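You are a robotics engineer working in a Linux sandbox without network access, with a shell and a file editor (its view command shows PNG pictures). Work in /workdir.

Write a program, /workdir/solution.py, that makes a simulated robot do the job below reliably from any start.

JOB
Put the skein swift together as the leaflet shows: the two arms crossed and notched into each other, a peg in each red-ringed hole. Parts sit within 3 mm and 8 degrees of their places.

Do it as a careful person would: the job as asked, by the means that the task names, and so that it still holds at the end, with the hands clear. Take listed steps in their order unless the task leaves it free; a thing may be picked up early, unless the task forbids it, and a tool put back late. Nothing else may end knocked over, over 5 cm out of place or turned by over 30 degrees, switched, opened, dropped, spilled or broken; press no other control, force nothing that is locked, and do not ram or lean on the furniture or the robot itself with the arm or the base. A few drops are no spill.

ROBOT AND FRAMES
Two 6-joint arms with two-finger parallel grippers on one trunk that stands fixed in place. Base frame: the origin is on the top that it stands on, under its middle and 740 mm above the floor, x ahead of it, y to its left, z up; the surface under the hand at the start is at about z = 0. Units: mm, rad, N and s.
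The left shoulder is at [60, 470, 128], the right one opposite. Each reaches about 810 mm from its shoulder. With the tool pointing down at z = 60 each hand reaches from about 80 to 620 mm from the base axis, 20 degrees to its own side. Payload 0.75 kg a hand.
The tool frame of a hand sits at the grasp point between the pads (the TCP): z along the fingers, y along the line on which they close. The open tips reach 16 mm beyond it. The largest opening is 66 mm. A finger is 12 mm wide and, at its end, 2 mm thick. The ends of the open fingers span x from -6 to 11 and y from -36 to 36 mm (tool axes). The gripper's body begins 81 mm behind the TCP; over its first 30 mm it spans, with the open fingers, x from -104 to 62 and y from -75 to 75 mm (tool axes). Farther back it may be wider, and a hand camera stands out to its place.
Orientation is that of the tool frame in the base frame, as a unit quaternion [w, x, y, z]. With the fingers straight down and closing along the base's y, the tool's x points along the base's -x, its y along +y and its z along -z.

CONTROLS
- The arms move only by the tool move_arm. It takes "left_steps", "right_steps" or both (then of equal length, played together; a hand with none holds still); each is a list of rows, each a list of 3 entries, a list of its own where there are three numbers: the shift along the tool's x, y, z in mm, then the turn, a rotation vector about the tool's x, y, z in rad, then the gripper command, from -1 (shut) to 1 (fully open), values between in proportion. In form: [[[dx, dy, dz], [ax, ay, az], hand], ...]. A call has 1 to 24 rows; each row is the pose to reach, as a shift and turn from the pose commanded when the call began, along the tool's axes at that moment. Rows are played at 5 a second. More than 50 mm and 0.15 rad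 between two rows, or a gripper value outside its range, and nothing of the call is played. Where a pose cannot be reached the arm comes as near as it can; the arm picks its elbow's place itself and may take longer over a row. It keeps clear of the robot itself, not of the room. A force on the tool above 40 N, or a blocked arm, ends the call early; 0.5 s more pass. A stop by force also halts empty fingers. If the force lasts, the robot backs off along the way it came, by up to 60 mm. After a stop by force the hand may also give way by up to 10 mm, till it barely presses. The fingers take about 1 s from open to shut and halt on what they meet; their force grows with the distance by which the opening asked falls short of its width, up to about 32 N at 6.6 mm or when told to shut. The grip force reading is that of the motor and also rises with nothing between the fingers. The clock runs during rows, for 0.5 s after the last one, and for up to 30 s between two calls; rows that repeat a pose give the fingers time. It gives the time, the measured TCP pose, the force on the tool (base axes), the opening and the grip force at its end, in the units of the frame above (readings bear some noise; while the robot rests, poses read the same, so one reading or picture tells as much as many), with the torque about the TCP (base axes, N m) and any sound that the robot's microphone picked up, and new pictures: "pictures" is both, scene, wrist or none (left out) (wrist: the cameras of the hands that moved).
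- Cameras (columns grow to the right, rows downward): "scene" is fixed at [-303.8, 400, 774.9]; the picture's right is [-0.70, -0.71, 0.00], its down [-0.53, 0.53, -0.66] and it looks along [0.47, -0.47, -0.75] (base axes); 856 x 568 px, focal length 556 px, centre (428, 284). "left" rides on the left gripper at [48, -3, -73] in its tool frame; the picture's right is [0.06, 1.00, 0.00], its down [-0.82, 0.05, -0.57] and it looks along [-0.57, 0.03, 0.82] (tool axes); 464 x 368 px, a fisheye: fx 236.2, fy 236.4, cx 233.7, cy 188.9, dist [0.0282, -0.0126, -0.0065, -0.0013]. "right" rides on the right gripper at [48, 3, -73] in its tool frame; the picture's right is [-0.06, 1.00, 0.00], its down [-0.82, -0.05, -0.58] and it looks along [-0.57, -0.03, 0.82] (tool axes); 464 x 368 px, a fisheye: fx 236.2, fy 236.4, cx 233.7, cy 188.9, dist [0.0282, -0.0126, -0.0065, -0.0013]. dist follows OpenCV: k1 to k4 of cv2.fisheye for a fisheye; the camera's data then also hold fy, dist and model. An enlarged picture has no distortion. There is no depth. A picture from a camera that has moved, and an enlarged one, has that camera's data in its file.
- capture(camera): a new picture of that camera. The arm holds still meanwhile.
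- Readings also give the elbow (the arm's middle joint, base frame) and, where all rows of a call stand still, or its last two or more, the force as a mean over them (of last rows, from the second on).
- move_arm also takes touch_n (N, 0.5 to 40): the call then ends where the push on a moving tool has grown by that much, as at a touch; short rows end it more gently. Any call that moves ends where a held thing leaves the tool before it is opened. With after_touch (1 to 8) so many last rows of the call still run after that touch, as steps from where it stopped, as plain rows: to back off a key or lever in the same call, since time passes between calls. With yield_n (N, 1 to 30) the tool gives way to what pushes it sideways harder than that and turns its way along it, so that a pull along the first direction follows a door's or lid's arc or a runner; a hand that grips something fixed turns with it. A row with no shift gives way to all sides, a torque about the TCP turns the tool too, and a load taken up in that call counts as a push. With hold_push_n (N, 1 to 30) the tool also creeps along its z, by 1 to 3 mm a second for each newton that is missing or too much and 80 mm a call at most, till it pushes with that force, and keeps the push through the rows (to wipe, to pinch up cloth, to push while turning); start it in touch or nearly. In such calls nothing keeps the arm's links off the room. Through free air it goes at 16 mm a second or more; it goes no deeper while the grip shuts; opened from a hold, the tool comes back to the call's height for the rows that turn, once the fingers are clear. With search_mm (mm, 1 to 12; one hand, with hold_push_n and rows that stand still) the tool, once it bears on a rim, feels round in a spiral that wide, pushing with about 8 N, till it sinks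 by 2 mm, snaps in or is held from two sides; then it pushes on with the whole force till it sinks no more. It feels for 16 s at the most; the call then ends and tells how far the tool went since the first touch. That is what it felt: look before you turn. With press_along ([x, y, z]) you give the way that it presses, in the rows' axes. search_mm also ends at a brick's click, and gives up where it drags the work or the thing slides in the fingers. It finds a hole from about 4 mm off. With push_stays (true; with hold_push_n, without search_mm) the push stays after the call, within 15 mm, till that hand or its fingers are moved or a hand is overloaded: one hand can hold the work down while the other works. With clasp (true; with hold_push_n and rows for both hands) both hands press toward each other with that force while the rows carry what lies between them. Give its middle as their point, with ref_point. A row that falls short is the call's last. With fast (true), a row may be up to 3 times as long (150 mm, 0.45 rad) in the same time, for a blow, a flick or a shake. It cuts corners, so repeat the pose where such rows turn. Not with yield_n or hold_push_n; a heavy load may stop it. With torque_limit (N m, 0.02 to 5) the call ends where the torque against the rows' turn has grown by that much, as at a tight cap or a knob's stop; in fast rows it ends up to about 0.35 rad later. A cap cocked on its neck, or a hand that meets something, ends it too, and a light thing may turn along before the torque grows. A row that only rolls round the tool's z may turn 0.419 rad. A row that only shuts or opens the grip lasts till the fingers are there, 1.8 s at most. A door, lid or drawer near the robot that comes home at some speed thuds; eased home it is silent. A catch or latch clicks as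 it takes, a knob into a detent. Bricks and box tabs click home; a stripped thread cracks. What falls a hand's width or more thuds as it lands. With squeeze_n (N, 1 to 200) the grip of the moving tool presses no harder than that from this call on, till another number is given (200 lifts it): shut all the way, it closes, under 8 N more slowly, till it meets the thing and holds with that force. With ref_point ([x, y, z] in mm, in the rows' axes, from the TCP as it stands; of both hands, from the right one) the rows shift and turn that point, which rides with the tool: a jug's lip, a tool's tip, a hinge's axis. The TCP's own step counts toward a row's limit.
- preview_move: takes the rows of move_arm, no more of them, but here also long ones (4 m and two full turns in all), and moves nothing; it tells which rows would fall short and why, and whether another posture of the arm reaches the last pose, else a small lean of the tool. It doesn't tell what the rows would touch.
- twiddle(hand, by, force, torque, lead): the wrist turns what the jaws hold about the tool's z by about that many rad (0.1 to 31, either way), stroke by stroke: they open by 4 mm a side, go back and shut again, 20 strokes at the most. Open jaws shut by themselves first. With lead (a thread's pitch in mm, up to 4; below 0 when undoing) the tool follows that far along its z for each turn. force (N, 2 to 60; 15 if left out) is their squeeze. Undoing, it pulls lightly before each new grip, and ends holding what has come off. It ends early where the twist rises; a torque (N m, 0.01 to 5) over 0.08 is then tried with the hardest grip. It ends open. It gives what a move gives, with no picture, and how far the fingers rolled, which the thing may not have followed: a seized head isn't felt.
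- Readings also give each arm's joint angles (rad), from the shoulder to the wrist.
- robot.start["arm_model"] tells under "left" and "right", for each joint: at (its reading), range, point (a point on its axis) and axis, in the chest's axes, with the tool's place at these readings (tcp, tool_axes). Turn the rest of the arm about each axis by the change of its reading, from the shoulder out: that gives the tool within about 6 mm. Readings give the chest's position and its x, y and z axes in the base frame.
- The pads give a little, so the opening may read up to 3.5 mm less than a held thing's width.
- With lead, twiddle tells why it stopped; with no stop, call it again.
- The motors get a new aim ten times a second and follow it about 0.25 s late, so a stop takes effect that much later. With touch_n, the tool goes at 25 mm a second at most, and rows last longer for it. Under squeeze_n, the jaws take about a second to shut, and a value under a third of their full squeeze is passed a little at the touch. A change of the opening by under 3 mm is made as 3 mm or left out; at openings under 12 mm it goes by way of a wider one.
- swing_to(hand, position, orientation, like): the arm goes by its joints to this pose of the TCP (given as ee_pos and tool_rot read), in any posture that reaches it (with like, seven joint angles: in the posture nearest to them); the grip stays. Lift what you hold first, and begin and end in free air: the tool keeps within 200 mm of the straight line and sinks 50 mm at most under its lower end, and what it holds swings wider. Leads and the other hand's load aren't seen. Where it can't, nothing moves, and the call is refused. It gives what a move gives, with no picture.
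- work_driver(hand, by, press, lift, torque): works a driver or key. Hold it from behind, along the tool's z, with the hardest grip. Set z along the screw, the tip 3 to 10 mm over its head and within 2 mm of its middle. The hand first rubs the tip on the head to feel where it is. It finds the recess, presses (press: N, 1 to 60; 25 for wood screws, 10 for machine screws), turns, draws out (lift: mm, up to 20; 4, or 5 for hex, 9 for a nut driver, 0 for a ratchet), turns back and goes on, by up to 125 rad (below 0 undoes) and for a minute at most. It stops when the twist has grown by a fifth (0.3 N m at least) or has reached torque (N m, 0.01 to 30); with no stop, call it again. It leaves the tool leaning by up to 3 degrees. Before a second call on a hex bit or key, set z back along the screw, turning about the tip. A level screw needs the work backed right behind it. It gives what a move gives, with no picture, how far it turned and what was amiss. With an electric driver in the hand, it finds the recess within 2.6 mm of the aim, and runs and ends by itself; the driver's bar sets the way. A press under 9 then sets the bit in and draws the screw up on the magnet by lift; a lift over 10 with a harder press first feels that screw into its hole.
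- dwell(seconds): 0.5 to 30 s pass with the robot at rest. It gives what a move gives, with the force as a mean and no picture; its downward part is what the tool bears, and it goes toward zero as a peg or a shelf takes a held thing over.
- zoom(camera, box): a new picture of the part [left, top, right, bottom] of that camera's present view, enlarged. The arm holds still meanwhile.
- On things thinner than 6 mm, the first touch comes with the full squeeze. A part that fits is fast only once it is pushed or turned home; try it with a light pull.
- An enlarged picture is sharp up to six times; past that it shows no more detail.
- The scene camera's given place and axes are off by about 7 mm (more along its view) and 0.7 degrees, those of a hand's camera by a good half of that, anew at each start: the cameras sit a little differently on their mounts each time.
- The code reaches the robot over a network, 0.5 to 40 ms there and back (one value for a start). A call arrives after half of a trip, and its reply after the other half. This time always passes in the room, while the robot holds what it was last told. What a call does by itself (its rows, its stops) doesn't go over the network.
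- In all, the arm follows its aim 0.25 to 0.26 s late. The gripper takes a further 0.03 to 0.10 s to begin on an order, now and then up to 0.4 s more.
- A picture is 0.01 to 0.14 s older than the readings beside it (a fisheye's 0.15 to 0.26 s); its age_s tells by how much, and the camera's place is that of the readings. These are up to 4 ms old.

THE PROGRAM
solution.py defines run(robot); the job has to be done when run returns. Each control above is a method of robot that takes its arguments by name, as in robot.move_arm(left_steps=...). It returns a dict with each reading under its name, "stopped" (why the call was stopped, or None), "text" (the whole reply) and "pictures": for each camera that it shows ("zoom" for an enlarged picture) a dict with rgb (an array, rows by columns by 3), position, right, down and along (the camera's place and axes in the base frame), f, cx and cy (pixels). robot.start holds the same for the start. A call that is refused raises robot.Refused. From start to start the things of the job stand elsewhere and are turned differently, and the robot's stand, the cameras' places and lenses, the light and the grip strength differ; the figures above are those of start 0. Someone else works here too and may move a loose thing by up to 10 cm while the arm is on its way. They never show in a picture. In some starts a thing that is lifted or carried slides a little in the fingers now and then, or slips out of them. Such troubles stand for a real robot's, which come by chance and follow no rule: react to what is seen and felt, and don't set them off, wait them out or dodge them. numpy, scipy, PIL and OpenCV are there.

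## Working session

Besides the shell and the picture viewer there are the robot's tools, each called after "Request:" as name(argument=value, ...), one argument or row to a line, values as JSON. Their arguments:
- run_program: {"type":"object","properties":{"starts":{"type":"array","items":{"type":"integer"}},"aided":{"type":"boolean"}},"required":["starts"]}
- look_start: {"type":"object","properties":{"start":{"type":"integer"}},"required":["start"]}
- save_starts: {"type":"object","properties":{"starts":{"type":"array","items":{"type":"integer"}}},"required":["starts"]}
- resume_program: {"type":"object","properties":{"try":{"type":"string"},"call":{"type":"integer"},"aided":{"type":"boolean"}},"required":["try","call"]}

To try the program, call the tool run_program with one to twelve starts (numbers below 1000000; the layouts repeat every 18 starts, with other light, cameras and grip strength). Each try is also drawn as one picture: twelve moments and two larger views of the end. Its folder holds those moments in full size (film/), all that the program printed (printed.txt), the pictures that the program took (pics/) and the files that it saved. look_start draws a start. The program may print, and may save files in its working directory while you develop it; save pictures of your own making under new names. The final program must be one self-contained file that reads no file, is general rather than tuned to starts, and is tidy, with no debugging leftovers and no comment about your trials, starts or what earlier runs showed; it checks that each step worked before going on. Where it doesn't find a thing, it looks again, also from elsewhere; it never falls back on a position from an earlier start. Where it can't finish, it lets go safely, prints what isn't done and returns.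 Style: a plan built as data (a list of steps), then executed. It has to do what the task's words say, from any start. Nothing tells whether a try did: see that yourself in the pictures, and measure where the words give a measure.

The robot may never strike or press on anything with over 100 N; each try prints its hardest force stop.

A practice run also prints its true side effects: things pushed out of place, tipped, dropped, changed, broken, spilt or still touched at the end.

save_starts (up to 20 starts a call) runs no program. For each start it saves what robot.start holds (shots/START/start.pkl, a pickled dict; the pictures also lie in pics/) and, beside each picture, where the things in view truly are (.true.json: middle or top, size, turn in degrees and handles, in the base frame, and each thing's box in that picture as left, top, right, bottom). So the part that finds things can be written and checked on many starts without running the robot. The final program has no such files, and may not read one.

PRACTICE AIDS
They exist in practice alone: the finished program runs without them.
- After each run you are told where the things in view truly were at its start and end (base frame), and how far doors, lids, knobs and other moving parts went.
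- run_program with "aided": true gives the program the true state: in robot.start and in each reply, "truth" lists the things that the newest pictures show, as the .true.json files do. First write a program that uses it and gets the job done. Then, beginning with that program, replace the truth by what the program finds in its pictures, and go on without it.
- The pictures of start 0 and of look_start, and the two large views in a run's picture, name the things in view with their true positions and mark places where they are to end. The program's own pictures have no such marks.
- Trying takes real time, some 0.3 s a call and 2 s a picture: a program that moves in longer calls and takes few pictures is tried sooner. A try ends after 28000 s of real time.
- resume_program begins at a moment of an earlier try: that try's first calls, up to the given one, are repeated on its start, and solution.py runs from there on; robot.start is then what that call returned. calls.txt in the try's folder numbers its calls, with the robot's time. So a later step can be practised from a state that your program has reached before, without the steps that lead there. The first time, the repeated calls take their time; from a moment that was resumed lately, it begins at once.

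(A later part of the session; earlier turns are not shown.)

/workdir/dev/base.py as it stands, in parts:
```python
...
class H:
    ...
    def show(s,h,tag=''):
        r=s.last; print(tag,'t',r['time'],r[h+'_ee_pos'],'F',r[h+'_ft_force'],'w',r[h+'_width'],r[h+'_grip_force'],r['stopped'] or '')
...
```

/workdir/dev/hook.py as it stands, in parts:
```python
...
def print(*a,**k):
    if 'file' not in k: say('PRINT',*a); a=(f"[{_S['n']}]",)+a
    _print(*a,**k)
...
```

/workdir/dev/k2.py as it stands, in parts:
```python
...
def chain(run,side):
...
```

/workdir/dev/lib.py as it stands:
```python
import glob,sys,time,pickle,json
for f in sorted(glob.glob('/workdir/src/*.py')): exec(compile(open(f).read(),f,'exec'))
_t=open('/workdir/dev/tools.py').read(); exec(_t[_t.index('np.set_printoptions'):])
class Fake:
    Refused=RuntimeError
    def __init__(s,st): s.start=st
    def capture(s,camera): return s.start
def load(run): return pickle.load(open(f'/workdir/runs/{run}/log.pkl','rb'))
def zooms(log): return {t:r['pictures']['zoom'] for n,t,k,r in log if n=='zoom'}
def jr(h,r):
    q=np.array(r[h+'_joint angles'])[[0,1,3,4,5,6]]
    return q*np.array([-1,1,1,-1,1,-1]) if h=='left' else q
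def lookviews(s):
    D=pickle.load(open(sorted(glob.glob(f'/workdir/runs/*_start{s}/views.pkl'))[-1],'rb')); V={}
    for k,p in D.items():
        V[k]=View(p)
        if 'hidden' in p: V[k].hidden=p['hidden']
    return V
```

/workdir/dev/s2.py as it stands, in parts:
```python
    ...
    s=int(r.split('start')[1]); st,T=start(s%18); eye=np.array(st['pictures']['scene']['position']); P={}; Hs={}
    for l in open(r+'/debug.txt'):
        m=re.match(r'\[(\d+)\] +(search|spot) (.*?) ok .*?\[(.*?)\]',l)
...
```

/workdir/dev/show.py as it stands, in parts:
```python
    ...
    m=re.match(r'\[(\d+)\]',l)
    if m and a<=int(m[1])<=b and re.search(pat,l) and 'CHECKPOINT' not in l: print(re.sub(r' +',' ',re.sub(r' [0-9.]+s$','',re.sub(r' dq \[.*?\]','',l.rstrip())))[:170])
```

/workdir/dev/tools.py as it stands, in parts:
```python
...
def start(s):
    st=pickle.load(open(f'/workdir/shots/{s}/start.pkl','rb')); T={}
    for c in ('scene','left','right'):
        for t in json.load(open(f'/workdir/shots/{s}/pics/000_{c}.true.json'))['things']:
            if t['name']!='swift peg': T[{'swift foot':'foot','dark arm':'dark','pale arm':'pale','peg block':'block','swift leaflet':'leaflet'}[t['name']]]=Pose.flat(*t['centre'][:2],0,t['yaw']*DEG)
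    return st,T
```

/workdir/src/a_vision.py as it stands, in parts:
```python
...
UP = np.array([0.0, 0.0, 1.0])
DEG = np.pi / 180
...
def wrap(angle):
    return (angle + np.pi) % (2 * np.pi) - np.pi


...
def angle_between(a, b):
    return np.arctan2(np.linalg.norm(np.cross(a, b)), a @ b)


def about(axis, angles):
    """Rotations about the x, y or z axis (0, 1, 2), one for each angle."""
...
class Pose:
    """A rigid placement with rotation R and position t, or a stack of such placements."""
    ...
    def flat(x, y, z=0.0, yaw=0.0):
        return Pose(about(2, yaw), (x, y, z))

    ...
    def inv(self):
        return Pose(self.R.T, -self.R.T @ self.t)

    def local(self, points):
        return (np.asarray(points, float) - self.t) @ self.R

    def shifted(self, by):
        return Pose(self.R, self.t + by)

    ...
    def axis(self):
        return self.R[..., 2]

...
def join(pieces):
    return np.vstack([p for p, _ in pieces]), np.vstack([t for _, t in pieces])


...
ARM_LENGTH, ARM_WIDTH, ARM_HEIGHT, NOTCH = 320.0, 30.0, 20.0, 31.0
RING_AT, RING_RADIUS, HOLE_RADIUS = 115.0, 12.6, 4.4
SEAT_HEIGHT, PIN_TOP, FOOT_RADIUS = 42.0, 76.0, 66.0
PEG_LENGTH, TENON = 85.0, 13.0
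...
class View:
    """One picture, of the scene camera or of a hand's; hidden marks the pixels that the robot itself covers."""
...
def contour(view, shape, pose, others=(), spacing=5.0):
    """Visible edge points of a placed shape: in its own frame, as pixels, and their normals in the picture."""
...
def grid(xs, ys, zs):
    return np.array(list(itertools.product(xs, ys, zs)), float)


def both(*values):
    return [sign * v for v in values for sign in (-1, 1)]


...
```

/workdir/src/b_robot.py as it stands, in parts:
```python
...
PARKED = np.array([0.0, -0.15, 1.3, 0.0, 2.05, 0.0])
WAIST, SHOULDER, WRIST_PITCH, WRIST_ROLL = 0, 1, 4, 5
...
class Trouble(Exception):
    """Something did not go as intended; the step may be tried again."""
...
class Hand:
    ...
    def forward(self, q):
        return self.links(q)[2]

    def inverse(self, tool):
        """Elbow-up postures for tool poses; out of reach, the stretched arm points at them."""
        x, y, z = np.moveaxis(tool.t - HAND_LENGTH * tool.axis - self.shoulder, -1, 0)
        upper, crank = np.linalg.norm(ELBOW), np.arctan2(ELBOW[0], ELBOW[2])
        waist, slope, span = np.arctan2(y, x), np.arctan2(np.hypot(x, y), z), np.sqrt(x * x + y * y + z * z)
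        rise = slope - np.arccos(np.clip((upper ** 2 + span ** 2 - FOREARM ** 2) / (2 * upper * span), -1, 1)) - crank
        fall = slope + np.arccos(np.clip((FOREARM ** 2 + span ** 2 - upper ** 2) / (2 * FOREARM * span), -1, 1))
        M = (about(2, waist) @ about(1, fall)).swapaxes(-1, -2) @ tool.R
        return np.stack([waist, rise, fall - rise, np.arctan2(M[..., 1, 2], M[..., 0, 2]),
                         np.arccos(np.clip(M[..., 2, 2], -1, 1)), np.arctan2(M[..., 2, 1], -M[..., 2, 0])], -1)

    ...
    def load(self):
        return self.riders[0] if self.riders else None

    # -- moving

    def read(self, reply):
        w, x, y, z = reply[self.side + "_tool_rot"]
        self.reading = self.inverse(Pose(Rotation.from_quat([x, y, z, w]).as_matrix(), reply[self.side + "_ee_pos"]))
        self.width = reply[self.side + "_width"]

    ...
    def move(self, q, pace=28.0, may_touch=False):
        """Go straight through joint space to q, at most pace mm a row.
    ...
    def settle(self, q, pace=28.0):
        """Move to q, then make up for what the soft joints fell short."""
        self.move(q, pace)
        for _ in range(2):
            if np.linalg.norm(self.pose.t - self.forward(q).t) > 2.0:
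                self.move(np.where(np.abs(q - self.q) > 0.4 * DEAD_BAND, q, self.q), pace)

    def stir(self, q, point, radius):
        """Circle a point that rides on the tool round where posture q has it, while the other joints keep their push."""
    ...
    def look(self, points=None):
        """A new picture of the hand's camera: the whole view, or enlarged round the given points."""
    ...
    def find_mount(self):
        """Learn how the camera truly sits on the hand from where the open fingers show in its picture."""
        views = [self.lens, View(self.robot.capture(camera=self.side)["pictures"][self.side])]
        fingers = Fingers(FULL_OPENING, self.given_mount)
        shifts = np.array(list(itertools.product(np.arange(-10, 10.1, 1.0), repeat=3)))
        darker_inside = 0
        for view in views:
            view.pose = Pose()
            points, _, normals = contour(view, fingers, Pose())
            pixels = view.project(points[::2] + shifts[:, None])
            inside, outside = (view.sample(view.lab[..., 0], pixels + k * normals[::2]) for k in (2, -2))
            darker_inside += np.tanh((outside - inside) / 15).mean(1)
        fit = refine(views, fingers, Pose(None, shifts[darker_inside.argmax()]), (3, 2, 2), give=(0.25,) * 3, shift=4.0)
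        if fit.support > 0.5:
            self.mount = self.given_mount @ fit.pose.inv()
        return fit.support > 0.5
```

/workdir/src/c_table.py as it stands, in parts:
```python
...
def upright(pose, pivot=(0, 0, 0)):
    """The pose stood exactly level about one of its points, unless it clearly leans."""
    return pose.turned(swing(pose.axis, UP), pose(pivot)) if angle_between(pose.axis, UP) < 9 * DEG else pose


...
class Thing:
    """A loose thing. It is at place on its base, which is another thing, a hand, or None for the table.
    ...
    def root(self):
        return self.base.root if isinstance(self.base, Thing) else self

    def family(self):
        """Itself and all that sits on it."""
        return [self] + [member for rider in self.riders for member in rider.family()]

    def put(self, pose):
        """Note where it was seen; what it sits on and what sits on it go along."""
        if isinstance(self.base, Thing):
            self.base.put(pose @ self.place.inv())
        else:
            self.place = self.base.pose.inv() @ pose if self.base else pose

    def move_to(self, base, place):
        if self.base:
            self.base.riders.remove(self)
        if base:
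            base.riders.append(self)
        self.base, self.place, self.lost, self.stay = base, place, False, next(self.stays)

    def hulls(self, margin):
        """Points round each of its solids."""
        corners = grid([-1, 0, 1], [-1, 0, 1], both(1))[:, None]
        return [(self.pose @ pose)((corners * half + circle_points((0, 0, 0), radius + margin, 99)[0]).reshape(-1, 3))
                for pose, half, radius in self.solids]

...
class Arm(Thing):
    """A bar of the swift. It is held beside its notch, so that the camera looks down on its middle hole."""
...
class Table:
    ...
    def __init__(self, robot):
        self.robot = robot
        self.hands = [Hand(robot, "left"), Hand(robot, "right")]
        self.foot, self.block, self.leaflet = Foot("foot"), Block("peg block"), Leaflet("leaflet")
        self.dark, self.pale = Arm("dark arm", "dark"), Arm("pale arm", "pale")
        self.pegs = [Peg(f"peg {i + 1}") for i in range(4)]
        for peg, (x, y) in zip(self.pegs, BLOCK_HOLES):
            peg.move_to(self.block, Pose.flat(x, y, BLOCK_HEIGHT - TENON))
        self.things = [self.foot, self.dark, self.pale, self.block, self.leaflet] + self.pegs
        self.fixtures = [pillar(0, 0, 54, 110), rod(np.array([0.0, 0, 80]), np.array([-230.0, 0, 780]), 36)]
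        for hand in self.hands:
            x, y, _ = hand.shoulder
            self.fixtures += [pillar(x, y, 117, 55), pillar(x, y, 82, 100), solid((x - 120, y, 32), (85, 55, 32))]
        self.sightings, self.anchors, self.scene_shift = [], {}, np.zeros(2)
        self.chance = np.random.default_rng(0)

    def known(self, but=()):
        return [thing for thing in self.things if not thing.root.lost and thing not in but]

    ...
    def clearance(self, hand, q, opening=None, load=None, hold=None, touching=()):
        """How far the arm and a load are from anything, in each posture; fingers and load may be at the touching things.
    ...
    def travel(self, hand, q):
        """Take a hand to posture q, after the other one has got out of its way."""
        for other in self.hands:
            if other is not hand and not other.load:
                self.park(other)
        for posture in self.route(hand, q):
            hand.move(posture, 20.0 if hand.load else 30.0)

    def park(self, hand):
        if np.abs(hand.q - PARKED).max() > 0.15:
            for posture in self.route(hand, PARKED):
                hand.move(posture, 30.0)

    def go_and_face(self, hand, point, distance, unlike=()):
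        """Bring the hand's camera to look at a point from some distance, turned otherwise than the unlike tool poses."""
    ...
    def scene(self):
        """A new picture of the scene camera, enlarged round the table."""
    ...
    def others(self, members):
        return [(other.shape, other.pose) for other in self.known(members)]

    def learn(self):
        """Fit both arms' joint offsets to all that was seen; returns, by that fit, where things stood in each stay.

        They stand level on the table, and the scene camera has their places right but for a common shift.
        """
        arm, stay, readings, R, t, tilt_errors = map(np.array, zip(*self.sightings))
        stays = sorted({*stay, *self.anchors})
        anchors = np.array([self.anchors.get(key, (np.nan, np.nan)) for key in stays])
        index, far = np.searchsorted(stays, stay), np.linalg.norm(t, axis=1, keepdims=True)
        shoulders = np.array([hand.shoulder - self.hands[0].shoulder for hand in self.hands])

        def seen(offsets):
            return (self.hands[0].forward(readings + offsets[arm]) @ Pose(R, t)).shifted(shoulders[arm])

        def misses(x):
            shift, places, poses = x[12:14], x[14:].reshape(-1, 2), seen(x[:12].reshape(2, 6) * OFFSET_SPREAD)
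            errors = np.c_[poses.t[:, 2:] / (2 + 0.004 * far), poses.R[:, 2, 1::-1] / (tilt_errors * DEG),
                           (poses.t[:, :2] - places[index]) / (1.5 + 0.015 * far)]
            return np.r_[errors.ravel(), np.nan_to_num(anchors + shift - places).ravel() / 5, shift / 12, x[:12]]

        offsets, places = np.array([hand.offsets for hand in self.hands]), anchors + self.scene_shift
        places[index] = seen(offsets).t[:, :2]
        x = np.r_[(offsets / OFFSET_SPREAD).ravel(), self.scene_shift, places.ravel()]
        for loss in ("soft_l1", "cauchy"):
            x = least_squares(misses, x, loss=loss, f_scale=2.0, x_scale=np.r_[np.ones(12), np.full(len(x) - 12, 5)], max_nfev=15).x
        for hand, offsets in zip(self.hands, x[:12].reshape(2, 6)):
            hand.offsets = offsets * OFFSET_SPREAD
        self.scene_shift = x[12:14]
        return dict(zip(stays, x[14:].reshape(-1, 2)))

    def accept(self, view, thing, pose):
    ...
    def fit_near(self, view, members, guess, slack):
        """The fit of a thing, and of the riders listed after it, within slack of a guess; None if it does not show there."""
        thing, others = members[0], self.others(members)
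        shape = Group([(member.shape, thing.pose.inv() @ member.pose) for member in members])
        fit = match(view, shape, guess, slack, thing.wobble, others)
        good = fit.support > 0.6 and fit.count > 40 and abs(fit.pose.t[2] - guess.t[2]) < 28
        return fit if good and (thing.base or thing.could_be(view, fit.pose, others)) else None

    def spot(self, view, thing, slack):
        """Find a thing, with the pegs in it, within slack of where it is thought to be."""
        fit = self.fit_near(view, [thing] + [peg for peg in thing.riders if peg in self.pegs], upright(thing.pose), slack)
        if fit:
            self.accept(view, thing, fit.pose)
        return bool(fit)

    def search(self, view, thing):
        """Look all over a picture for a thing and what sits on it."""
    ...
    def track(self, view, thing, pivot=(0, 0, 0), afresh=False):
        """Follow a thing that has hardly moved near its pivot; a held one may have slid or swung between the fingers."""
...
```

```bash
cd /workdir && cat > src/d_steps.py <<'E'


# ---------------------------------------------------------------- putting a part in its place

class Seat:
    """Where one of parts belongs: at place on base.

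    Coming down, the part's point mate meets the base entry mm above that; from stand_off the camera sees both.
    """

    def __init__(self, parts, base, place, mate, entry, stand_off, keyed=False):
        self.parts, self.base, self.place, self.mate = parts, base, place, np.array(mate, float)
        self.entry, self.stand_off, self.keyed = entry, np.array(stand_off, float), keyed
        self.mouth, self.part = np.r_[place.t[:2], base.top], None

    def goal(self):
        return upright(self.base.pose, self.mouth) @ self.place

    def miss(self, pose):
        """Where the mating point of a part with this pose is, counted from where it belongs."""
        return pose(self.mate) - self.goal()(self.mate)

    def holds(self, fit):
        """Whether a part that was seen like this sits in the seat."""
        goal = self.goal()
        askew = abs(np.sin(fit.pose.yaw - goal.yaw)) if self.keyed else 0
        return np.abs(self.miss(fit.pose)).max() < 3.0 + fit.spread and angle_between(fit.pose.axis, goal.axis) < 8 * DEG and askew < 0.1


class Fitting:
    """Putting a hand's load into a seat, under the eye of that hand's camera."""
    HOVER = 7.0

    def __init__(self, table, hand, seat, spin):
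        self.table, self.hand, self.part, self.seat, self.spin = table, hand, hand.load, seat, spin
        self.lead = np.zeros(3)

    def tool(self, offset):
        """The tool pose that has the part at an offset from its place."""
        return self.seat.goal() @ self.spin @ Pose(None, offset) @ self.part.place.inv()

    def posture(self, height):
        return self.hand.inverse(self.tool(height * UP))

    def watch(self):
        """See the part and its seat in one picture; returns how far it is from its place."""
        part, seat = self.part, self.seat
        view = self.hand.look(np.vstack([part.pose(part.close_up), seat.goal()(part.seat_view)]))
        if not (self.table.track(view, part) and self.table.track(view, seat.base, seat.mouth)):
            raise Trouble(f"the {part.name} and the {seat.base.name} cannot both be seen")
        return seat.miss(part.pose)

    def onto_seat(self, lead=0.0):
        """The posture that has the part right at the mouth of its seat, changing only the shoulder and the fine joints."""
        seat, goal = self.seat, self.seat.goal() @ self.spin
        joints, aim = [WAIST, WRIST_PITCH, SHOULDER] + [WRIST_ROLL] * seat.keyed, goal(seat.mate) + (seat.entry - 1) * UP + lead

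        def error(angles):
            q[joints] = angles
            pose = self.hand.forward(q) @ self.part.place
            return np.r_[pose(seat.mate) - aim, [60 * wrap(pose.yaw - goal.yaw)] * seat.keyed]

        q = self.hand.q
        q[joints] = least_squares(error, q[joints], x_scale=0.01).x
        return q

    def line_up(self):
        """Nudge the hovering part sideways until a turn of the shoulder alone would bring it down into its seat."""
        hand, mate = self.hand, self.seat.mate
        for _ in range(2):
            self.watch()
            for nudges in range(4):
                q = self.onto_seat(self.lead)
                q[SHOULDER] = hand.q[SHOULDER]
                if np.linalg.norm(((hand.forward(q) @ self.part.place)(mate) - self.part.pose(mate))[:2]) < 0.5:
                    break
                hand.move(q, 3.0)
            if nudges == 0:
                break

    def enter(self, widest):
        """Set the part on the mouth of its seat with a light push and stir it there until it sinks in.

        If it lands too far off for that, the next landing is led against the error.
        """
        hand, q = self.hand, self.hand.q
        q[SHOULDER] = self.onto_seat(self.lead)[SHOULDER] + 4.0 / np.linalg.norm((hand.pose.t - hand.shoulder)[:2])
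        hand.move(q, 3.0, may_touch=True)
        for radius in (0.5, 1.2, 2.0, 3.0, 4.0, np.inf):
            miss = self.watch()
            if miss[2] < self.seat.entry - 2.2:
                return True
            if radius == 0.5 and np.linalg.norm(miss[:2]) > self.part.stir_reach:
                self.lead[:2] -= 0.7 * miss[:2]
                return False
            if radius > widest:
                return False
            hand.stir(self.onto_seat(), self.part.place(self.seat.mate), radius)

    def lower(self):
        """Bring the part down in its seat, bit by bit; False if it gets stuck on the way."""
        height, stalls = self.seat.miss(self.part.pose)[2], 0
        while height > 2.0 and stalls < 3:
            q = self.posture(max(height - 10, -2 - stalls))
            self.hand.move(q, 3.0, may_touch=True)
            if stalls:
                self.hand.stir(q, self.part.place(self.seat.mate), 1.0)
            before, height = height, self.watch()[2]
            stalls += height > before - 1.5
        return height <= 2.0

    def run(self):
        hand, above = self.hand, self.seat.entry + self.HOVER
        hand.move(self.posture(above + 8), 12.0)
        for attempt in range(4):
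            self.watch()
            hand.move(self.posture(above), 6.0)
            self.line_up()
            if self.enter(self.part.stir_reach + 0.5 + attempt) and self.lower():
                return
            hand.move(hand.inverse(hand.pose.shifted((above + 8 - self.seat.miss(self.part.pose)[2]) * UP)), 6.0)
        raise Trouble(f"the {self.part.name} does not go in")


# ---------------------------------------------------------------- the steps of the job

LOOKOUTS = [(65, 0.0), (45, 0.5), (80, 1.0), (20, 0.8)]
Way = namedtuple("Way", "strain hand part spin grip")


class Job(Table):
    """The actions that the plan is made of."""

    def __init__(self, robot):
        super().__init__(robot)
        self.on_pin = Seat([self.dark], self.foot, Pose.flat(0, 0, SEAT_HEIGHT), (0, 0, 0), PIN_TOP - SEAT_HEIGHT, (0, 50, 18))
        self.across = Seat([self.pale], self.dark, Pose.flat(0, 0, 0, np.pi / 2), (0, 0, ARM_HEIGHT / 2),
                           PIN_TOP - SEAT_HEIGHT - ARM_HEIGHT / 2, (0, 45, 20), keyed=True)
        self.rings = [Seat(self.pegs, arm, Pose.flat(x, 0, ARM_HEIGHT - TENON), (0, 0, 0), TENON, (-15, 32, 25))
                      for arm in (self.dark, self.pale) for x in both(RING_AT)]
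        self.seats = [self.on_pin, self.across] + self.rings
        self.surveyed = self.inspected = False

    # -- finding things

    def lookout(self, hand, index):
        """Look down on the table from high up."""
        inward, far = LOOKOUTS[index]
        self.travel(hand, PARKED + (-hand.sign * inward * DEG, 0.3 * far, -0.35 * far, 0, 0, 0))
        return hand.look()

    def survey(self):
        """Find everything, and let each hand learn how it truly stands."""
        for hand in self.hands:
            q = hand.q
            while hand.forward(q).t[2] < 350:
                q[SHOULDER] -= 0.02
            hand.move(q)
            hand.move(PARKED)
            hand.find_mount()
        things = [self.foot, self.dark, self.pale, self.block, self.leaflet]
        view = self.scene()
        for thing in things:
            self.search(view, thing)
        for index, hand in itertools.product(range(len(LOOKOUTS)), self.hands):
            if index == 0 or any(thing.lost for thing in things):
                view = self.lookout(hand, index)
                for thing in things:
                    if thing.lost or not self.spot(view, thing, 45):
                        self.search(view, thing)
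                    self.reconcile()
        missing = [thing.name for thing in things[:4] if thing.lost]
        if missing:
            raise Trouble("not found: " + ", ".join(missing))
        for hand in self.hands[::-1]:
            for view in self.views_of(hand, self.foot.pose(35 * UP), (230, 190)):
                self.spot(view, self.foot, 30)
                self.reconcile()
        self.surveyed = True

    def views_of(self, hand, point, distances, points=None):
        """Go and see a point from several sides, one for each distance."""
        taken = []
        for distance in distances:
            if self.go_and_face(hand, point, distance, taken):
                taken.append(hand.pose)
                yield hand.look(points)

    def views_round(self, point):
        """Ever more pictures of the table: first those that are to be had at once, then from near a point, then from all over."""
        hand = self.active
        yield hand.look()
        yield self.scene()
        yield from self.views_of(hand, point, (240, 200))
        for index, other in itertools.product(range(len(LOOKOUTS)), [] if hand.load else self.hands):
            yield self.lookout(other, index)
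            yield self.scene()

    def seek(self, thing):
        if not any(self.search(view, thing) for view in self.views_round(thing.pose.t * (1, 1, 0))):
            raise Trouble(f"the {thing.name} is nowhere to be seen")

    def locate(self, hand, thing):
        """See a thing afresh from where the hand is; if it has gone from its place, seek it and start over."""
        before, view = thing.pose, hand.look(np.vstack(thing.hulls(45)))
        found = self.spot(view, thing, 45)
        if not found:
            self.seek(thing.root)
        if not found or np.linalg.norm(thing.pose.t - before.t) > 25:
            raise Trouble(f"the {thing.name} was not where it had been")
        return view

    # -- choosing

    def picking_strain(self, hand, part, grip):
        """The strain of taking a part with a grip, for each of its spins."""
        tools = upright(part.pose, part.pivot) @ part.spins @ grip
        at, before = (self.strain(hand, poses, part.opening, touching=(part, part.base, "table"), room=15.0)
                      for poses in (tools, tools @ Pose(None, -60 * UP)))
        return np.where(np.abs(tools.R[:, 2, 1]) < 0.3, at + 0.3 * before, np.inf)

    def seating_strain(self, hand, part, hold, seat, goals):
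        """The strain of bringing a held part to each of the goals, in each of its spins."""
        poses = Pose(goals.R[..., None, :, :], goals.t[..., None, :]) @ part.spins
        touching = (seat.base, self.foot, self.dark, self.pale, "table")
        return sum(share * self.strain(hand, poses.shifted(UP * height) @ hold.inv(), part.opening, part, hold, touching=touching)
                   for share, height in ((0.7, 0.0), (0.3, seat.entry + 25)))

    def pickings(self, parts):
        """For each hand and grip the best way to take one of the parts; one that is held or has fallen comes first."""
        for hand in self.hands:
            if hand.load in parts:
                return [Way(0.0, hand, hand.load, Pose(), hand.load.place.inv())]
        ways, stray = [], [part for part in parts if part.base is None]
        for hand, grip in itertools.product(self.hands, parts[0].grasps):
            strains = [(self.picking_strain(hand, part, grip), part) for part in stray or parts if part.base in (None, self.block)]
            strain, part = min(strains, key=lambda item: item[0].min())
            if np.isfinite(strain.min()):
                ways.append(Way(strain.min(), hand, part, part.spins[strain.argmin()], grip))
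        return ways

    def total_strain(self, way, seat, goals):
        return way.strain + self.seating_strain(way.hand, way.part, way.grip.inv(), seat, goals).min(-1)

    def choose_heading(self):
        """Choose how the cross is to lie, so that it is clear of everything and all its holes are easy to reach."""
        headings = Pose.flat(*self.foot.pose.t, np.arange(0, 180, 5) * DEG)
        poses, total = {self.foot: headings}, 0
        self.on_pin.place = Pose.flat(0, 0, SEAT_HEIGHT)
        for seat in self.seats:
            goals = poses[seat.parts[0]] = poses[seat.base] @ seat.place
            total += np.min([np.full(len(goals.t), 100.0)] + [self.total_strain(way, seat, goals) for way in self.pickings(seat.parts)], 0)
        self.on_pin.place = Pose.flat(0, 0, SEAT_HEIGHT, headings[total.argmin()].yaw - self.foot.pose.yaw)

    def choose(self, seats):
        """The free seat that is easiest to fill, and the way to do it."""
        options = [(self.total_strain(way, seat, seat.goal()), way, seat) for way in self.pickings(seats[0].parts)
                   for seat in seats if not seat.part]
        strain, way, seat = min(options, key=lambda option: option[0], default=(np.inf, None, None))
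        if np.isinf(strain):
            raise Trouble("no hand can bring the part to its place")
        return way, seat

    # -- handling

    def pick(self, way):
        _, hand, part, spin, grip = way
        part.place = part.place @ spin

        def tool(back):
            return upright(part.pose, part.pivot) @ grip @ Pose(None, -back * UP)

        hand.opening = part.opening
        self.travel(hand, hand.inverse(tool(70)))
        view = self.locate(hand, part.root)
        if np.isinf(self.picking_strain(hand, part, grip)[0]):
            raise Trouble(f"there is no room to take the {part.name} this way")
        for back in (part.clear_of_tips, 0, 0, 0, None):
            if not self.track(view, part, part.pivot):
                raise Trouble(f"the {part.name} was lost from sight")
            if back is None or np.abs(tool(0).local(hand.pose.t) / (2.0, 1.0, 2.5)).max() < 1:
                break
            hand.settle(hand.inverse(tool(back)), 15.0)
            view = hand.look(part.pose(part.close_up))
        hand.grip(0.0)
        if not part.widths[0] < hand.width < part.widths[1]:
            raise Trouble(f"the fingers did not close on the {part.name}")
        part.move_to(hand, hand.pose.inv() @ part.pose)
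        hand.setbacks = 0
        hand.settle(hand.inverse(hand.pose.shifted(part.lift * UP)), 8.0)

    def see_load(self, hand):
        part = hand.load
        if not part.widths[0] < hand.width < part.widths[1]:
            raise Trouble(f"the {part.name} has left the fingers")
        if not self.track(hand.look(part.pose(part.close_up)), part, afresh=True):
            raise Trouble(f"the {part.name} cannot be made out in the fingers")

    def bring(self, hand, seat):
        """Carry the hand's load to a seat, put it in and let go."""
        part = hand.load
        self.see_load(hand)
        strain = self.seating_strain(hand, part, part.place, seat, seat.goal())
        if np.isinf(strain.min()):
            raise Trouble(f"the {part.name} cannot be brought to its place as it is held")
        fitting = Fitting(self, hand, seat, part.spins[strain.argmin()])
        stand_offs = [fitting.tool(seat.stand_off * (1, side, 1) + seat.entry * UP) for side in (1, -1)]
        self.travel(hand, hand.inverse(min(stand_offs, key=lambda tool: self.strain(hand, tool[None])[0])))
        self.see_load(hand)
        self.locate(hand, seat.base)
        fitting.run()
        hand.grip(part.opening)
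        part.move_to(seat.base, seat.place @ fitting.spin)
        seat.part = part
        hand.move(hand.inverse(hand.pose @ Pose(None, -35 * UP)), 8.0, may_touch=True)
        hand.move(hand.inverse(hand.pose @ Pose(None, -35 * UP)), 15.0)

    def check(self, seat):
        """See that a seat's part sits in it, if need be from several sides; if it does not, it counts as loose again."""
        hand, part, fit = self.active, seat.part, None
        points = np.vstack([*part.hulls(12), seat.goal()(part.seat_view)])
        for view in itertools.chain([hand.look(points)], self.views_of(hand, part.pose(part.pivot), (130, 160, 130))):
            if self.spot(view, seat.base, 20):
                fit = self.fit_near(view, [part], part.pose, 8) or fit
                if fit and seat.holds(fit):
                    return
        if not part.riders:
            part.move_to(None, fit.pose if fit else part.pose)
            seat.part, part.lost = None, not fit
        raise Trouble(f"the {part.name} does not sit in its place")

    def fill(self, seats):
        """Fetch a part, put it in one of the seats and see that it sits there."""
        self.inspected = False
        for part in seats[0].parts:
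            if part.lost:
                self.seek(part)
        if seats == [self.on_pin]:
            self.choose_heading()
        way, seat = self.choose(seats)
        if not way.hand.load:
            self.pick(way)
        self.bring(way.hand, seat)
        self.check(seat)

    def inspect(self):
        """Look over the finished swift."""
        self.go_and_face(self.active, self.foot.pose(60 * UP), 260)
        for seat in self.seats:
            self.check(seat)
        self.inspected = True

    # -- getting out of trouble

    def set_down(self, hand):
        """Lay the hand's load on a free spot of the table and let go."""
        part = hand.load
        x, y, yaw = grid(range(120, 361, 40), range(-320, 321, 40), np.arange(0, 360, 30) * DEG).T
        tools = Pose(about(2, yaw), np.c_[x, y, np.full_like(x, -1)]) @ part.place.inv()
        strain = self.strain(hand, tools, part.opening, part, part.place, touching=("table",), room=40.0)
        if np.isinf(strain.min()):
            raise Trouble(f"there is no room to lay down the {part.name}")
        self.travel(hand, hand.inverse(tools[strain.argmin()].shifted(45 * UP)))
        hand.settle(hand.inverse(tools[strain.argmin()]), 5.0)
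        hand.grip(part.opening)
        part.move_to(None, part.pose)
        self.rise(hand)

    def rise(self, hand):
        """Lift the hand straight up till it is clear of everything."""
        for step in range(5):
            if hand.pose.t[2] < 200 and (step < 2 or self.clearance(hand, hand.q) < 16):
                hand.move(hand.inverse(hand.pose.shifted(22 * UP)), 8.0, may_touch=True)

    def recover(self):
        """Take stock after a setback and get the working hand clear; a bar that keeps giving trouble is taken anew."""
        hand, part = self.active, self.active.load
        hand.shunned.append(hand.pose)
        hand.setbacks += 1
        hand.grip(0.0 if part else max(hand.opening, Arm.opening))
        if part and not part.widths[0] < hand.width < part.widths[1]:
            part.move_to(None, part.pose)
            part.lost = True
            hand.grip(part.opening)
        self.rise(hand)
        if isinstance(hand.load, Arm) and hand.setbacks >= 3:
            self.set_down(hand)

    def withdraw(self):
        for hand in self.hands:
            if hand.load:
                self.set_down(hand)
            self.park(hand)

    def withdrawn(self):
        return all(hand.parked and not hand.load for hand in self.hands)


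# ---------------------------------------------------------------- the plan

Step = namedtuple("Step", "what do done tries")


def make_plan(job):
    def filling(what, seats, count):
        return Step(what, partial(job.fill, seats), lambda: sum(bool(seat.part) for seat in seats) >= count, 12)

    return [Step("find the parts", job.survey, lambda: job.surveyed, 3),
            filling("put the dark arm on the foot's pin", [job.on_pin], 1),
            filling("notch the pale arm into the dark one", [job.across], 1),
            *[filling(f"put peg {n} of 4 in a red-ringed hole", job.rings, n) for n in (1, 2, 3, 4)],
            Step("look over the swift", job.inspect, lambda: job.inspected, 3),
            Step("take the hands away", job.withdraw, job.withdrawn, 3)]


def attempt(what, action):
    try:
        action()
    except Exception as trouble:
        print(f"{what}: {trouble}")
        return False
    return True


def run(robot):
    """Always do the first step that is not done; when one has used up its tries, only the last step is left."""
    job = Job(robot)
    plan = make_plan(job)
    tries = {step.what: step.tries for step in plan}
    while undone := [step for step in plan if not step.done()]:
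        step = undone[0] if tries[undone[0].what] else plan[-1]
        if step.done() or not tries[step.what]:
            break
        tries[step.what] -= 1
        if not attempt(step.what, step.do):
            attempt("get clear", job.recover)
    print("Not done: " + "; ".join(step.what for step in undone) if undone else "The swift is put together.")
E
python3 - <<'E'
p='/workdir/src/c_table.py'; s=open(p).read()
s=s.replace('''        self.sightings, self.anchors, self.scene_shift = [], {}, np.zeros(2)
''','''        self.sightings, self.anchors, self.places, self.scene_shift = [], {}, {}, np.zeros(2)
        self.active = self.hands[0]
''')
s=s.replace('''                self.park(other)
        for posture''','''                self.park(other)
        self.active = hand
        for posture''')
s=s.replace('''        if np.abs(hand.q - PARKED).max() > 0.15:
            for posture''','''        if not hand.parked:
            self.active = hand
            for posture''')
s=s.replace('''        """Fit both arms' joint offsets to all that was seen; returns, by that fit, where things stood in each stay.
''','''        """Fit both arms' joint offsets, and where things stood in each stay, to all that was seen.
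''')
s=s.replace('''        self.scene_shift = x[12:14]
        return dict(zip(stays, x[14:].reshape(-1, 2)))
''','''        self.scene_shift, self.places = x[12:14], dict(zip(stays, x[14:].reshape(-1, 2)))

    def reconcile(self):
        """Put each thing where all sightings together have it."""
        for thing in self.known():
            if thing.stay in self.places:
                thing.put(Pose.flat(*self.places[thing.stay], 0, thing.pose.yaw))
''')
open(p,'w').write(s)
p='/workdir/src/b_robot.py'; s=open(p).read()
s=s.replace('''        return self.riders[0] if self.riders else None
''','''        return self.riders[0] if self.riders else None

    @property
    def parked(self):
        return np.abs(self.q - PARKED).max() < 0.15
''')
open(p,'w').write(s)
E
python3 --version; cat dev/p1.py; sed -n 1,40p dev/tools.py | cut -c1-200
```

```text
Python 3.13.15
exec(open('/workdir/dev/lib.py').read())
def mkjob(s):
    st,T=start(s); J=Job(Fake(st))
    if 'leaflet' not in T: T['leaflet']=None
    for h in J.hands: h.reading=PARKED.copy()
    for t,n in ((J.foot,'foot'),(J.dark,'dark'),(J.pale,'pale'),(J.block,'block'),(J.leaflet,'leaflet')): t.pose=T.get(n)
    for peg,(x,y) in zip(J.pegs,BLOCK_HOLES): peg.pose,peg.base=J.block.pose@Pose.flat(x,y,11),J.block
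    return J
if __name__=='__main__':
  for s in map(int,sys.argv[1:]):
    J=mkjob(s); t0=time.time(); J.choose_heading(); o=f"{s} head {J.seats[0].goal().yaw/DEG:.0f} {time.time()-t0:.1f}s"
    for seat in J.seats:
        W=J.ways(seat,seat.goal()); w=min(W,key=lambda w:w[0]); part=w[2]
        other=min([x[0] for x in W if x[1] is not w[1]],default=np.inf)
        lean=[k for k,g in part.grasps.items() if g is w[4]][0]
        o+=f" | {w[1].side[0]}{lean} {w[0]:.1f} ({other:.1f})"
        J.put(part,seat.goal()); part.seat=seat; part.base=seat.base
    print(o)
import sys,time; sys.path[:0]=['/workdir/dev','/workdir/src']
from vis0 import load,zooms,big,least_squares,pickle
from a_vision import *
np.set_printoptions(precision=2,suppress=True,linewidth=170)
def draw(view,items,k=1,label=None):
    im=cv2.resize(view.rgb,None,fx=k,fy=k,interpolation=cv2.INTER_CUBIC)[...,::-1].copy()
    h=cv2.resize(view.hidden,None,fx=k,fy=k,interpolation=cv2.INTER_NEAREST)
    cv2.drawContours(im,cv2.findContours(h,cv2.RETR_LIST,cv2.CHAIN_APPROX_SIMPLE)[0],-1,(255,0,255))
    for shape,pose in items:
        _,px,_=contour(view,shape,pose)
        for u,v in px: cv2.circle(im,(int(((u+.5)*k-.5)*16),int(((v+.5)*k-.5)*16)),10,(255,255,0),-1,cv2.LINE_AA,4)
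    if label: cv2.putText(im,label,(4,14),0,0.5,(0,255,255),1)
    return im
def sheet(ims,cols=4,out='/workdir/v/a.png'):
    w=max(i.shape[1] for i in ims); h=max(i.shape[0] for i in ims)
    W=np.zeros((h*((len(ims)+cols-1)//cols),w*min(cols,len(ims)),3),np.uint8)
    for k,i in enumerate(ims): W[k//cols*h:k//cols*h+i.shape[0],k%cols*w:k%cols*w+i.shape[1]]=i
    cv2.imwrite(out,W)
def darkmask(v,th=20):
    m=(cv2.GaussianBlur(v.lab[...,0],(0,0),1)<th)&(np.hypot(v.lab[...,1],v.lab[...,2])<6); m=cv2.morphologyEx(m.astype(np.uint8),cv2.MORPH_OPEN,np.ones((7,7),np.uint8))
    v.hidden=cv2.dilate(m,np.ones((9,9),np.uint8))
import json
def start(s):
    st=pickle.load(open(f'/workdir/shots/{s}/start.pkl','rb')); T={}
    for c in ('scene','left','right'):
        for t in json.load(open(f'/workdir/shots/{s}/pics/000_{c}.true.json'))['things']:
            if t['name']!='swift peg': T[{'swift foot':'foot','dark arm':'dark','pale arm':'pale','peg block':'block','swift leaflet':'leaflet'}[t['name']]]=Pose.flat(*t['centre'][:2],0,t['yaw']*DEG)
    return st,T
```

```bash
cd /workdir && python3 - <<'E'
p='/workdir/src/d_steps.py'; s=open(p).read()
s=s.replace('''0.3 * far, -0.35 * far, 0, 0, 0))
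        return hand.look()
''','''0.3 * far, -0.35 * far, 0, 0, 0))
''')
s=s.replace('''            hand.move(PARKED)
            hand.find_mount()
''','''            hand.move(PARKED)
''')
s=s.replace('''                view = self.lookout(hand, index)
''','''                self.lookout(hand, index)
                if hand.mount is hand.given_mount:
                    hand.find_mount()
                view = hand.look()
''')
s=s.replace('''            yield self.lookout(other, index)
''','''            self.lookout(other, index)
            yield other.look()
''')
open(p,'w').write(s)
p='/workdir/src/b_robot.py'; s=open(p).read()
s=s.replace('''            self.mount = self.given_mount @ fit.pose.inv()
        return fit.support > 0.5
''','''            self.mount = self.given_mount @ fit.pose.inv()
''')
open(p,'w').write(s)
E
cat > dev/hook.py <<'E'


# ======== dev hook
import pickle, time as _time, os, traceback, io
np.set_printoptions(precision=1,suppress=True,linewidth=170)
_S={'n':0,'fit':None,'pic':0,'log':[],'truth':None,'views':[],'cks':{},'picks':0}
_RESUME=None; _INJECT=None
_out=open('debug.txt','w')
def say(*a):
    print(f"[{_S['n']}]",*a,file=_out,flush=True)
class Spy:
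    def __init__(s,r): s.r=r; s.start=r.start; s.Refused=r.Refused
    def __getattr__(s,n):
        def f(**k):
            try: r=getattr(s.r,n)(**k)
            except Exception as e: say('REFUSED',n,str(e)[:200]); raise
            _S['n']+=1; _S['log'].append((n,k,{a:b for a,b in r.items() if a not in ('pictures','arm_model')}))
            if r.get('truth'): _S['truth']=r['truth']
            if r.get('stopped'): say('STOPPED',r['stopped'])
            t=r.get('text','')
            for w in ('thud','click','sound','heard','out of reach'):
                if w in t.lower(): say('SOUND',[l[:200] for l in t.splitlines() if w in l.lower()]); break
            return r
        return f
class _P(pickle.Pickler):
    def persistent_id(s,o):
        if isinstance(o,type) and globals().get(o.__name__) is o and o.__module__==Job.__module__: return ('cls',o.__name__)
        if isinstance(o,Spy): return ('robot',)
        if isinstance(o,View): return ('lens',[h.side for h in _S['job'].hands if h.lens is o][0])
def _dumps(j):
    b=io.BytesIO(); _P(b).dump(j); return b.getvalue()
def _loads(b,robot):
    class U(pickle.Unpickler):
        def persistent_load(s,p): return globals()[p[1]] if p[0]=='cls' else robot if p[0]=='robot' else View(robot.start['pictures'][p[1]])
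    return U(io.BytesIO(b)).load()
def _ps(p): return f"{p.t} yaw{p.yaw/DEG:.1f} ax{p.axis[:2]/DEG}"
_refine=refine
def refine(*a,**k):
    _S['fit']=_refine(*a,**k); _S['fits'].append(_S['fit']); return _S['fit']
_S['fits']=[]
def _mark(view,thing,pose,ok):
    if not hasattr(view,'im'):
        view.im=view.rgb[...,::-1].copy(); view.no=_S['n']
        cv2.drawContours(view.im,cv2.findContours(view.hidden,cv2.RETR_LIST,cv2.CHAIN_APPROX_SIMPLE)[0],-1,(255,0,255))
        cv2.putText(view.im,str(view.no),(4,16),0,0.6,(0,255,255),2)
    if pose is not None:
        for u,v in contour(view,thing.shape,pose,_S['job'].others(thing.family()))[1]: cv2.circle(view.im,(int(u*16),int(v*16)),12,(255,255,0) if ok else (0,0,255),-1,cv2.LINE_AA,4)
    cv2.imwrite(f"o_{view.no:03d}.jpg",view.im,[1,88])
def _wrap_see(name):
    old=getattr(Table,name)
    def f(self,view,t,*a,**k):
        before=None if t.root.lost else t.pose; _S['fit']=None; _S['fits']=[]; t0=_time.process_time()
        _S['views'].append((_S['n'],name,t.name,view.pose.R,view.pose.t,_dumps(self)))
        ok=old(self,view,t,*a,**k); fit=_S['fit']
        if ok and _S['fits']: fit=min(_S['fits'][::-1],key=lambda x:round(np.abs(x.pose.t-t.pose.t).max(),3)) if name=='track' else fit
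        d='' if before is None or not ok else f"d{t.pose.t-before.t}"
        say(f"  {name}{len(_S['fits']) if name=='track' and len(_S['fits'])>1 else ''} {t.name} {'ok' if ok else 'FAIL'}",'' if fit is None else f"s{fit.support:.2f} n{fit.count} e{fit.spread:.2f}",_ps(t.pose) if ok else '',d,f"{_time.process_time()-t0:.1f}s")
        _mark(view,t,t.pose if ok else fit and fit.pose,ok); return ok
    setattr(Table,name,f)
for _n in ('spot','track','search'): _wrap_see(_n)
def _wrap(cls,name,show):
    old=getattr(cls,name)
    def f(self,*a,**k):
        t0=_time.process_time(); r=old(self,*a,**k); say(name,show(self,r,*a),f"{_time.process_time()-t0:.1f}s"); return r
    setattr(cls,name,f)
_wrap(Table,'learn',lambda j,r,*a:f"{j.hands[0].offsets/DEG} {j.hands[1].offsets/DEG} {j.scene_shift}")
_wrap(Job,'survey',lambda j,r,*a:' '.join(f"{t.name}{t.pose.t[:2]}{t.pose.yaw/DEG:.0f}" for t in j.known(j.pegs)))
_wrap(Hand,'find_mount',lambda h,r,*a:f"{h.side} {(h.given_mount.inv()@h.mount).t}")
_wrap(Hand,'grip',lambda h,r,*a:f"{h.side} {a} width {h.width}")
_wrap(Hand,'move',lambda h,r,q,*a:f"{h.side} tcp {h.pose.t} err {h.pose.t-h.forward(q).t} dq {(h.q-q)*1e3} F {_S['log'][-1][2][h.side+'_ft_force']} w {h.width}")
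_wrap(Table,'route',lambda t,r,h,q:f"{h.side} {len(r)} -> {q}")
_wrap(Fitting,'watch',lambda f,r:f"MISS {r} yaw {wrap(2*(f.part.pose.yaw-f.seat.goal().yaw))/2/DEG:.1f} tilt {f.part.pose.axis[:2]/DEG}")
_wrap(Job,'choose_heading',lambda j,r:f"{j.on_pin.goal().yaw/DEG:.0f}")
_wrap(Job,'choose',lambda j,r,*a:f"{r[0].hand.side} {r[0].part.name} seat {j.seats.index(r[1])} pick {r[0].strain:.1f} total {j.total_strain(r[0],r[1],r[1].goal()):.1f} lean {np.arcsin(r[0].grip.axis[0])/DEG:.0f}")
_wrap(Fitting,'lower',lambda j,r,*a:f"{r}")
_wrap(Fitting,'enter',lambda j,r,*a:f"{r} lead {j.lead}")
_wrap(Seat,'holds',lambda s,r,fit:f"{r} miss {s.miss(fit.pose)} tilt {angle_between(fit.pose.axis,s.goal().axis)/DEG:.1f} s{fit.support:.2f} e{fit.spread:.1f}")
_wrap(Hand,'stir',lambda h,r,q,p,rad:f"{rad} tcp {h.pose.t} F {_S['log'][-1][2][h.side+'_ft_force']}")
_wrap(Job,'see_load',lambda j,r,h:f"{h.side} {h.load.name} hold {_ps(h.load.place.inv())}")
_wrap(Job,'set_down',lambda j,r,h:"")
def checkpoint(j):
    _S['cks'][_S['n']]=_dumps(j); say('CHECKPOINT'); pickle.dump((_S['start'],_S['cks']),open('ck.pkl','wb'))
_Job=Job
_init=Job.__init__
def _i(self,robot):
    _S['job']=self
    if _RESUME:
        robot.start,cks=pickle.load(open(f'/workdir/runs/{_RESUME[0]}/ck.pkl','rb')); _S['n']=_RESUME[1]
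        self.__dict__.update(_loads(cks[_RESUME[1]],robot).__dict__); Thing.stays=itertools.count(1000+10*_S['n'])
    else: _init(self,robot)
    _S['start']=robot.start
Job.__init__=_i
def attempt(what,action):
    checkpoint(_S['job'])
    try: action()
    except Trouble as trouble: print(f"{what}: {trouble}"); return False
    except Exception: print(what,traceback.format_exc()[-700:]); return False
    return True
_print=print
def print(*a,**k):
    if 'file' not in k: say('PRINT',*a); a=(f"[{_S['n']}]",)+a
    _print(*a,**k)
_run=run
def run(robot):
    try: _run(Spy(robot))
    except Exception: print(traceback.format_exc()[-1500:])
    pickle.dump((_S['log'],_S['views']),open('log.pkl','wb')); print('robot time',[r['time'] for _,_,r in _S['log'] if 'time' in r][-1],'cpu',round(_time.process_time()))
E
cat > dev/p1.py <<'E'
exec(open('/workdir/dev/lib.py').read())
def mkjob(s):
    st,T=start(s); J=Job(Fake(st))
    for h in J.hands: h.reading=PARKED.copy()
    for t,n in ((J.foot,'foot'),(J.dark,'dark'),(J.pale,'pale'),(J.block,'block'),(J.leaflet,'leaflet')):
        if n in T: t.move_to(None,T[n])
    return J
if __name__=='__main__':
  for s in map(int,sys.argv[1:]):
    J=mkjob(s); t0=time.time(); J.choose_heading(); o=f"{s} head {J.on_pin.goal().yaw/DEG:.0f} {time.time()-t0:.1f}s {'' if not J.leaflet.lost else 'NOLEAF'}"
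    for seats in [[J.on_pin],[J.across]]+[J.rings]*4:
        try: w,seat=J.choose(seats)
        except Trouble: o+=' | NONE'; break
        o+=f" | {w.hand.side[0]}{np.arcsin(w.grip.axis[0])/DEG:.0f} {w.strain:.0f}+{J.total_strain(w,seat,seat.goal())-w.strain:.0f}"
        w.part.move_to(seat.base,seat.place); seat.part=w.part
    print(o)
E
python3 dev/p1.py $(seq 0 17)
```

```text
0 head 135 1.4s  | l-12 0+1 | l-12 0+1 | r22 0+0 | r22 0+0 | r22 0+0 | r22 0+0
1 head 30 1.2s  | l-12 0+1 | l-25 0+1 | r22 0+0 | r22 0+0 | r22 1+0 | r22 1+0
2 head 15 1.2s NOLEAF | l0 5+0 | r-25 0+1 | l22 0+0 | l22 1+0 | l31 1+0 | l22 1+0
3 head 120 1.3s  | l12 0+0 | l0 0+1 | r22 0+0 | r22 1+0 | r22 1+0 | r31 1+0
4 head 130 1.2s  | l-12 0+1 | l-12 0+1 | r22 0+0 | r22 0+0 | r22 0+0 | r22 1+0
5 head 30 1.5s  | l-12 0+1 | l-25 0+1 | r22 0+0 | r22 0+0 | r22 0+0 | r22 1+0
6 head 60 1.0s NOLEAF | r-12 0+1 | r-12 0+1 | l22 0+0 | l22 0+0 | l22 1+0 | l22 1+0
7 head 50 1.8s  | l-12 0+0 | l12 0+0 | r22 0+0 | r22 0+0 | r31 0+0 | r31 0+1
8 head 110 1.3s  | l25 1+1 | l-25 0+6 | r22 0+0 | r22 0+0 | r22 1+0 | r22 1+1
9 head 40 1.0s  | l0 0+0 | l0 0+0 | r22 0+0 | r22 0+0 | r22 0+0 | r40 1+0
10 head 35 1.8s  | l0 0+1 | l12 0+0 | r22 0+0 | r22 0+0 | r31 0+0 | r22 0+1
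11 head 130 1.3s  | l-12 0+1 | l-12 0+1 | r22 0+0 | r22 0+0 | r22 0+0 | r22 0+0
12 head 125 1.3s  | l-12 0+1 | l-12 0+1 | r22 0+0 | r22 0+0 | r22 0+0 | r22 1+0
13 head 35 0.7s  | r-25 0+6 | r-25 0+5 | l31 0+0 | l31 0+0 | l31 0+1 | NONE
14 head 140 0.9s  | l0 0+0 | l-25 0+1 | r22 0+0 | r22 0+0 | r31 1+0 | r40 1+1
15 head 125 1.1s  | l-12 0+1 | l-12 0+1 | r22 0+0 | r22 0+0 | r22 1+0 | r22 1+0
16 head 35 1.1s NOLEAF | r0 0+0 | r-12 0+0 | l22 0+0 | l22 0+0 | l22 0+1 | l40 1+1
17 head 105 0.7s  | r-25 1+8 | r-25 1+3 | l22 0+0 | l22 0+0 | l31 0+1 | l40 2+10
```

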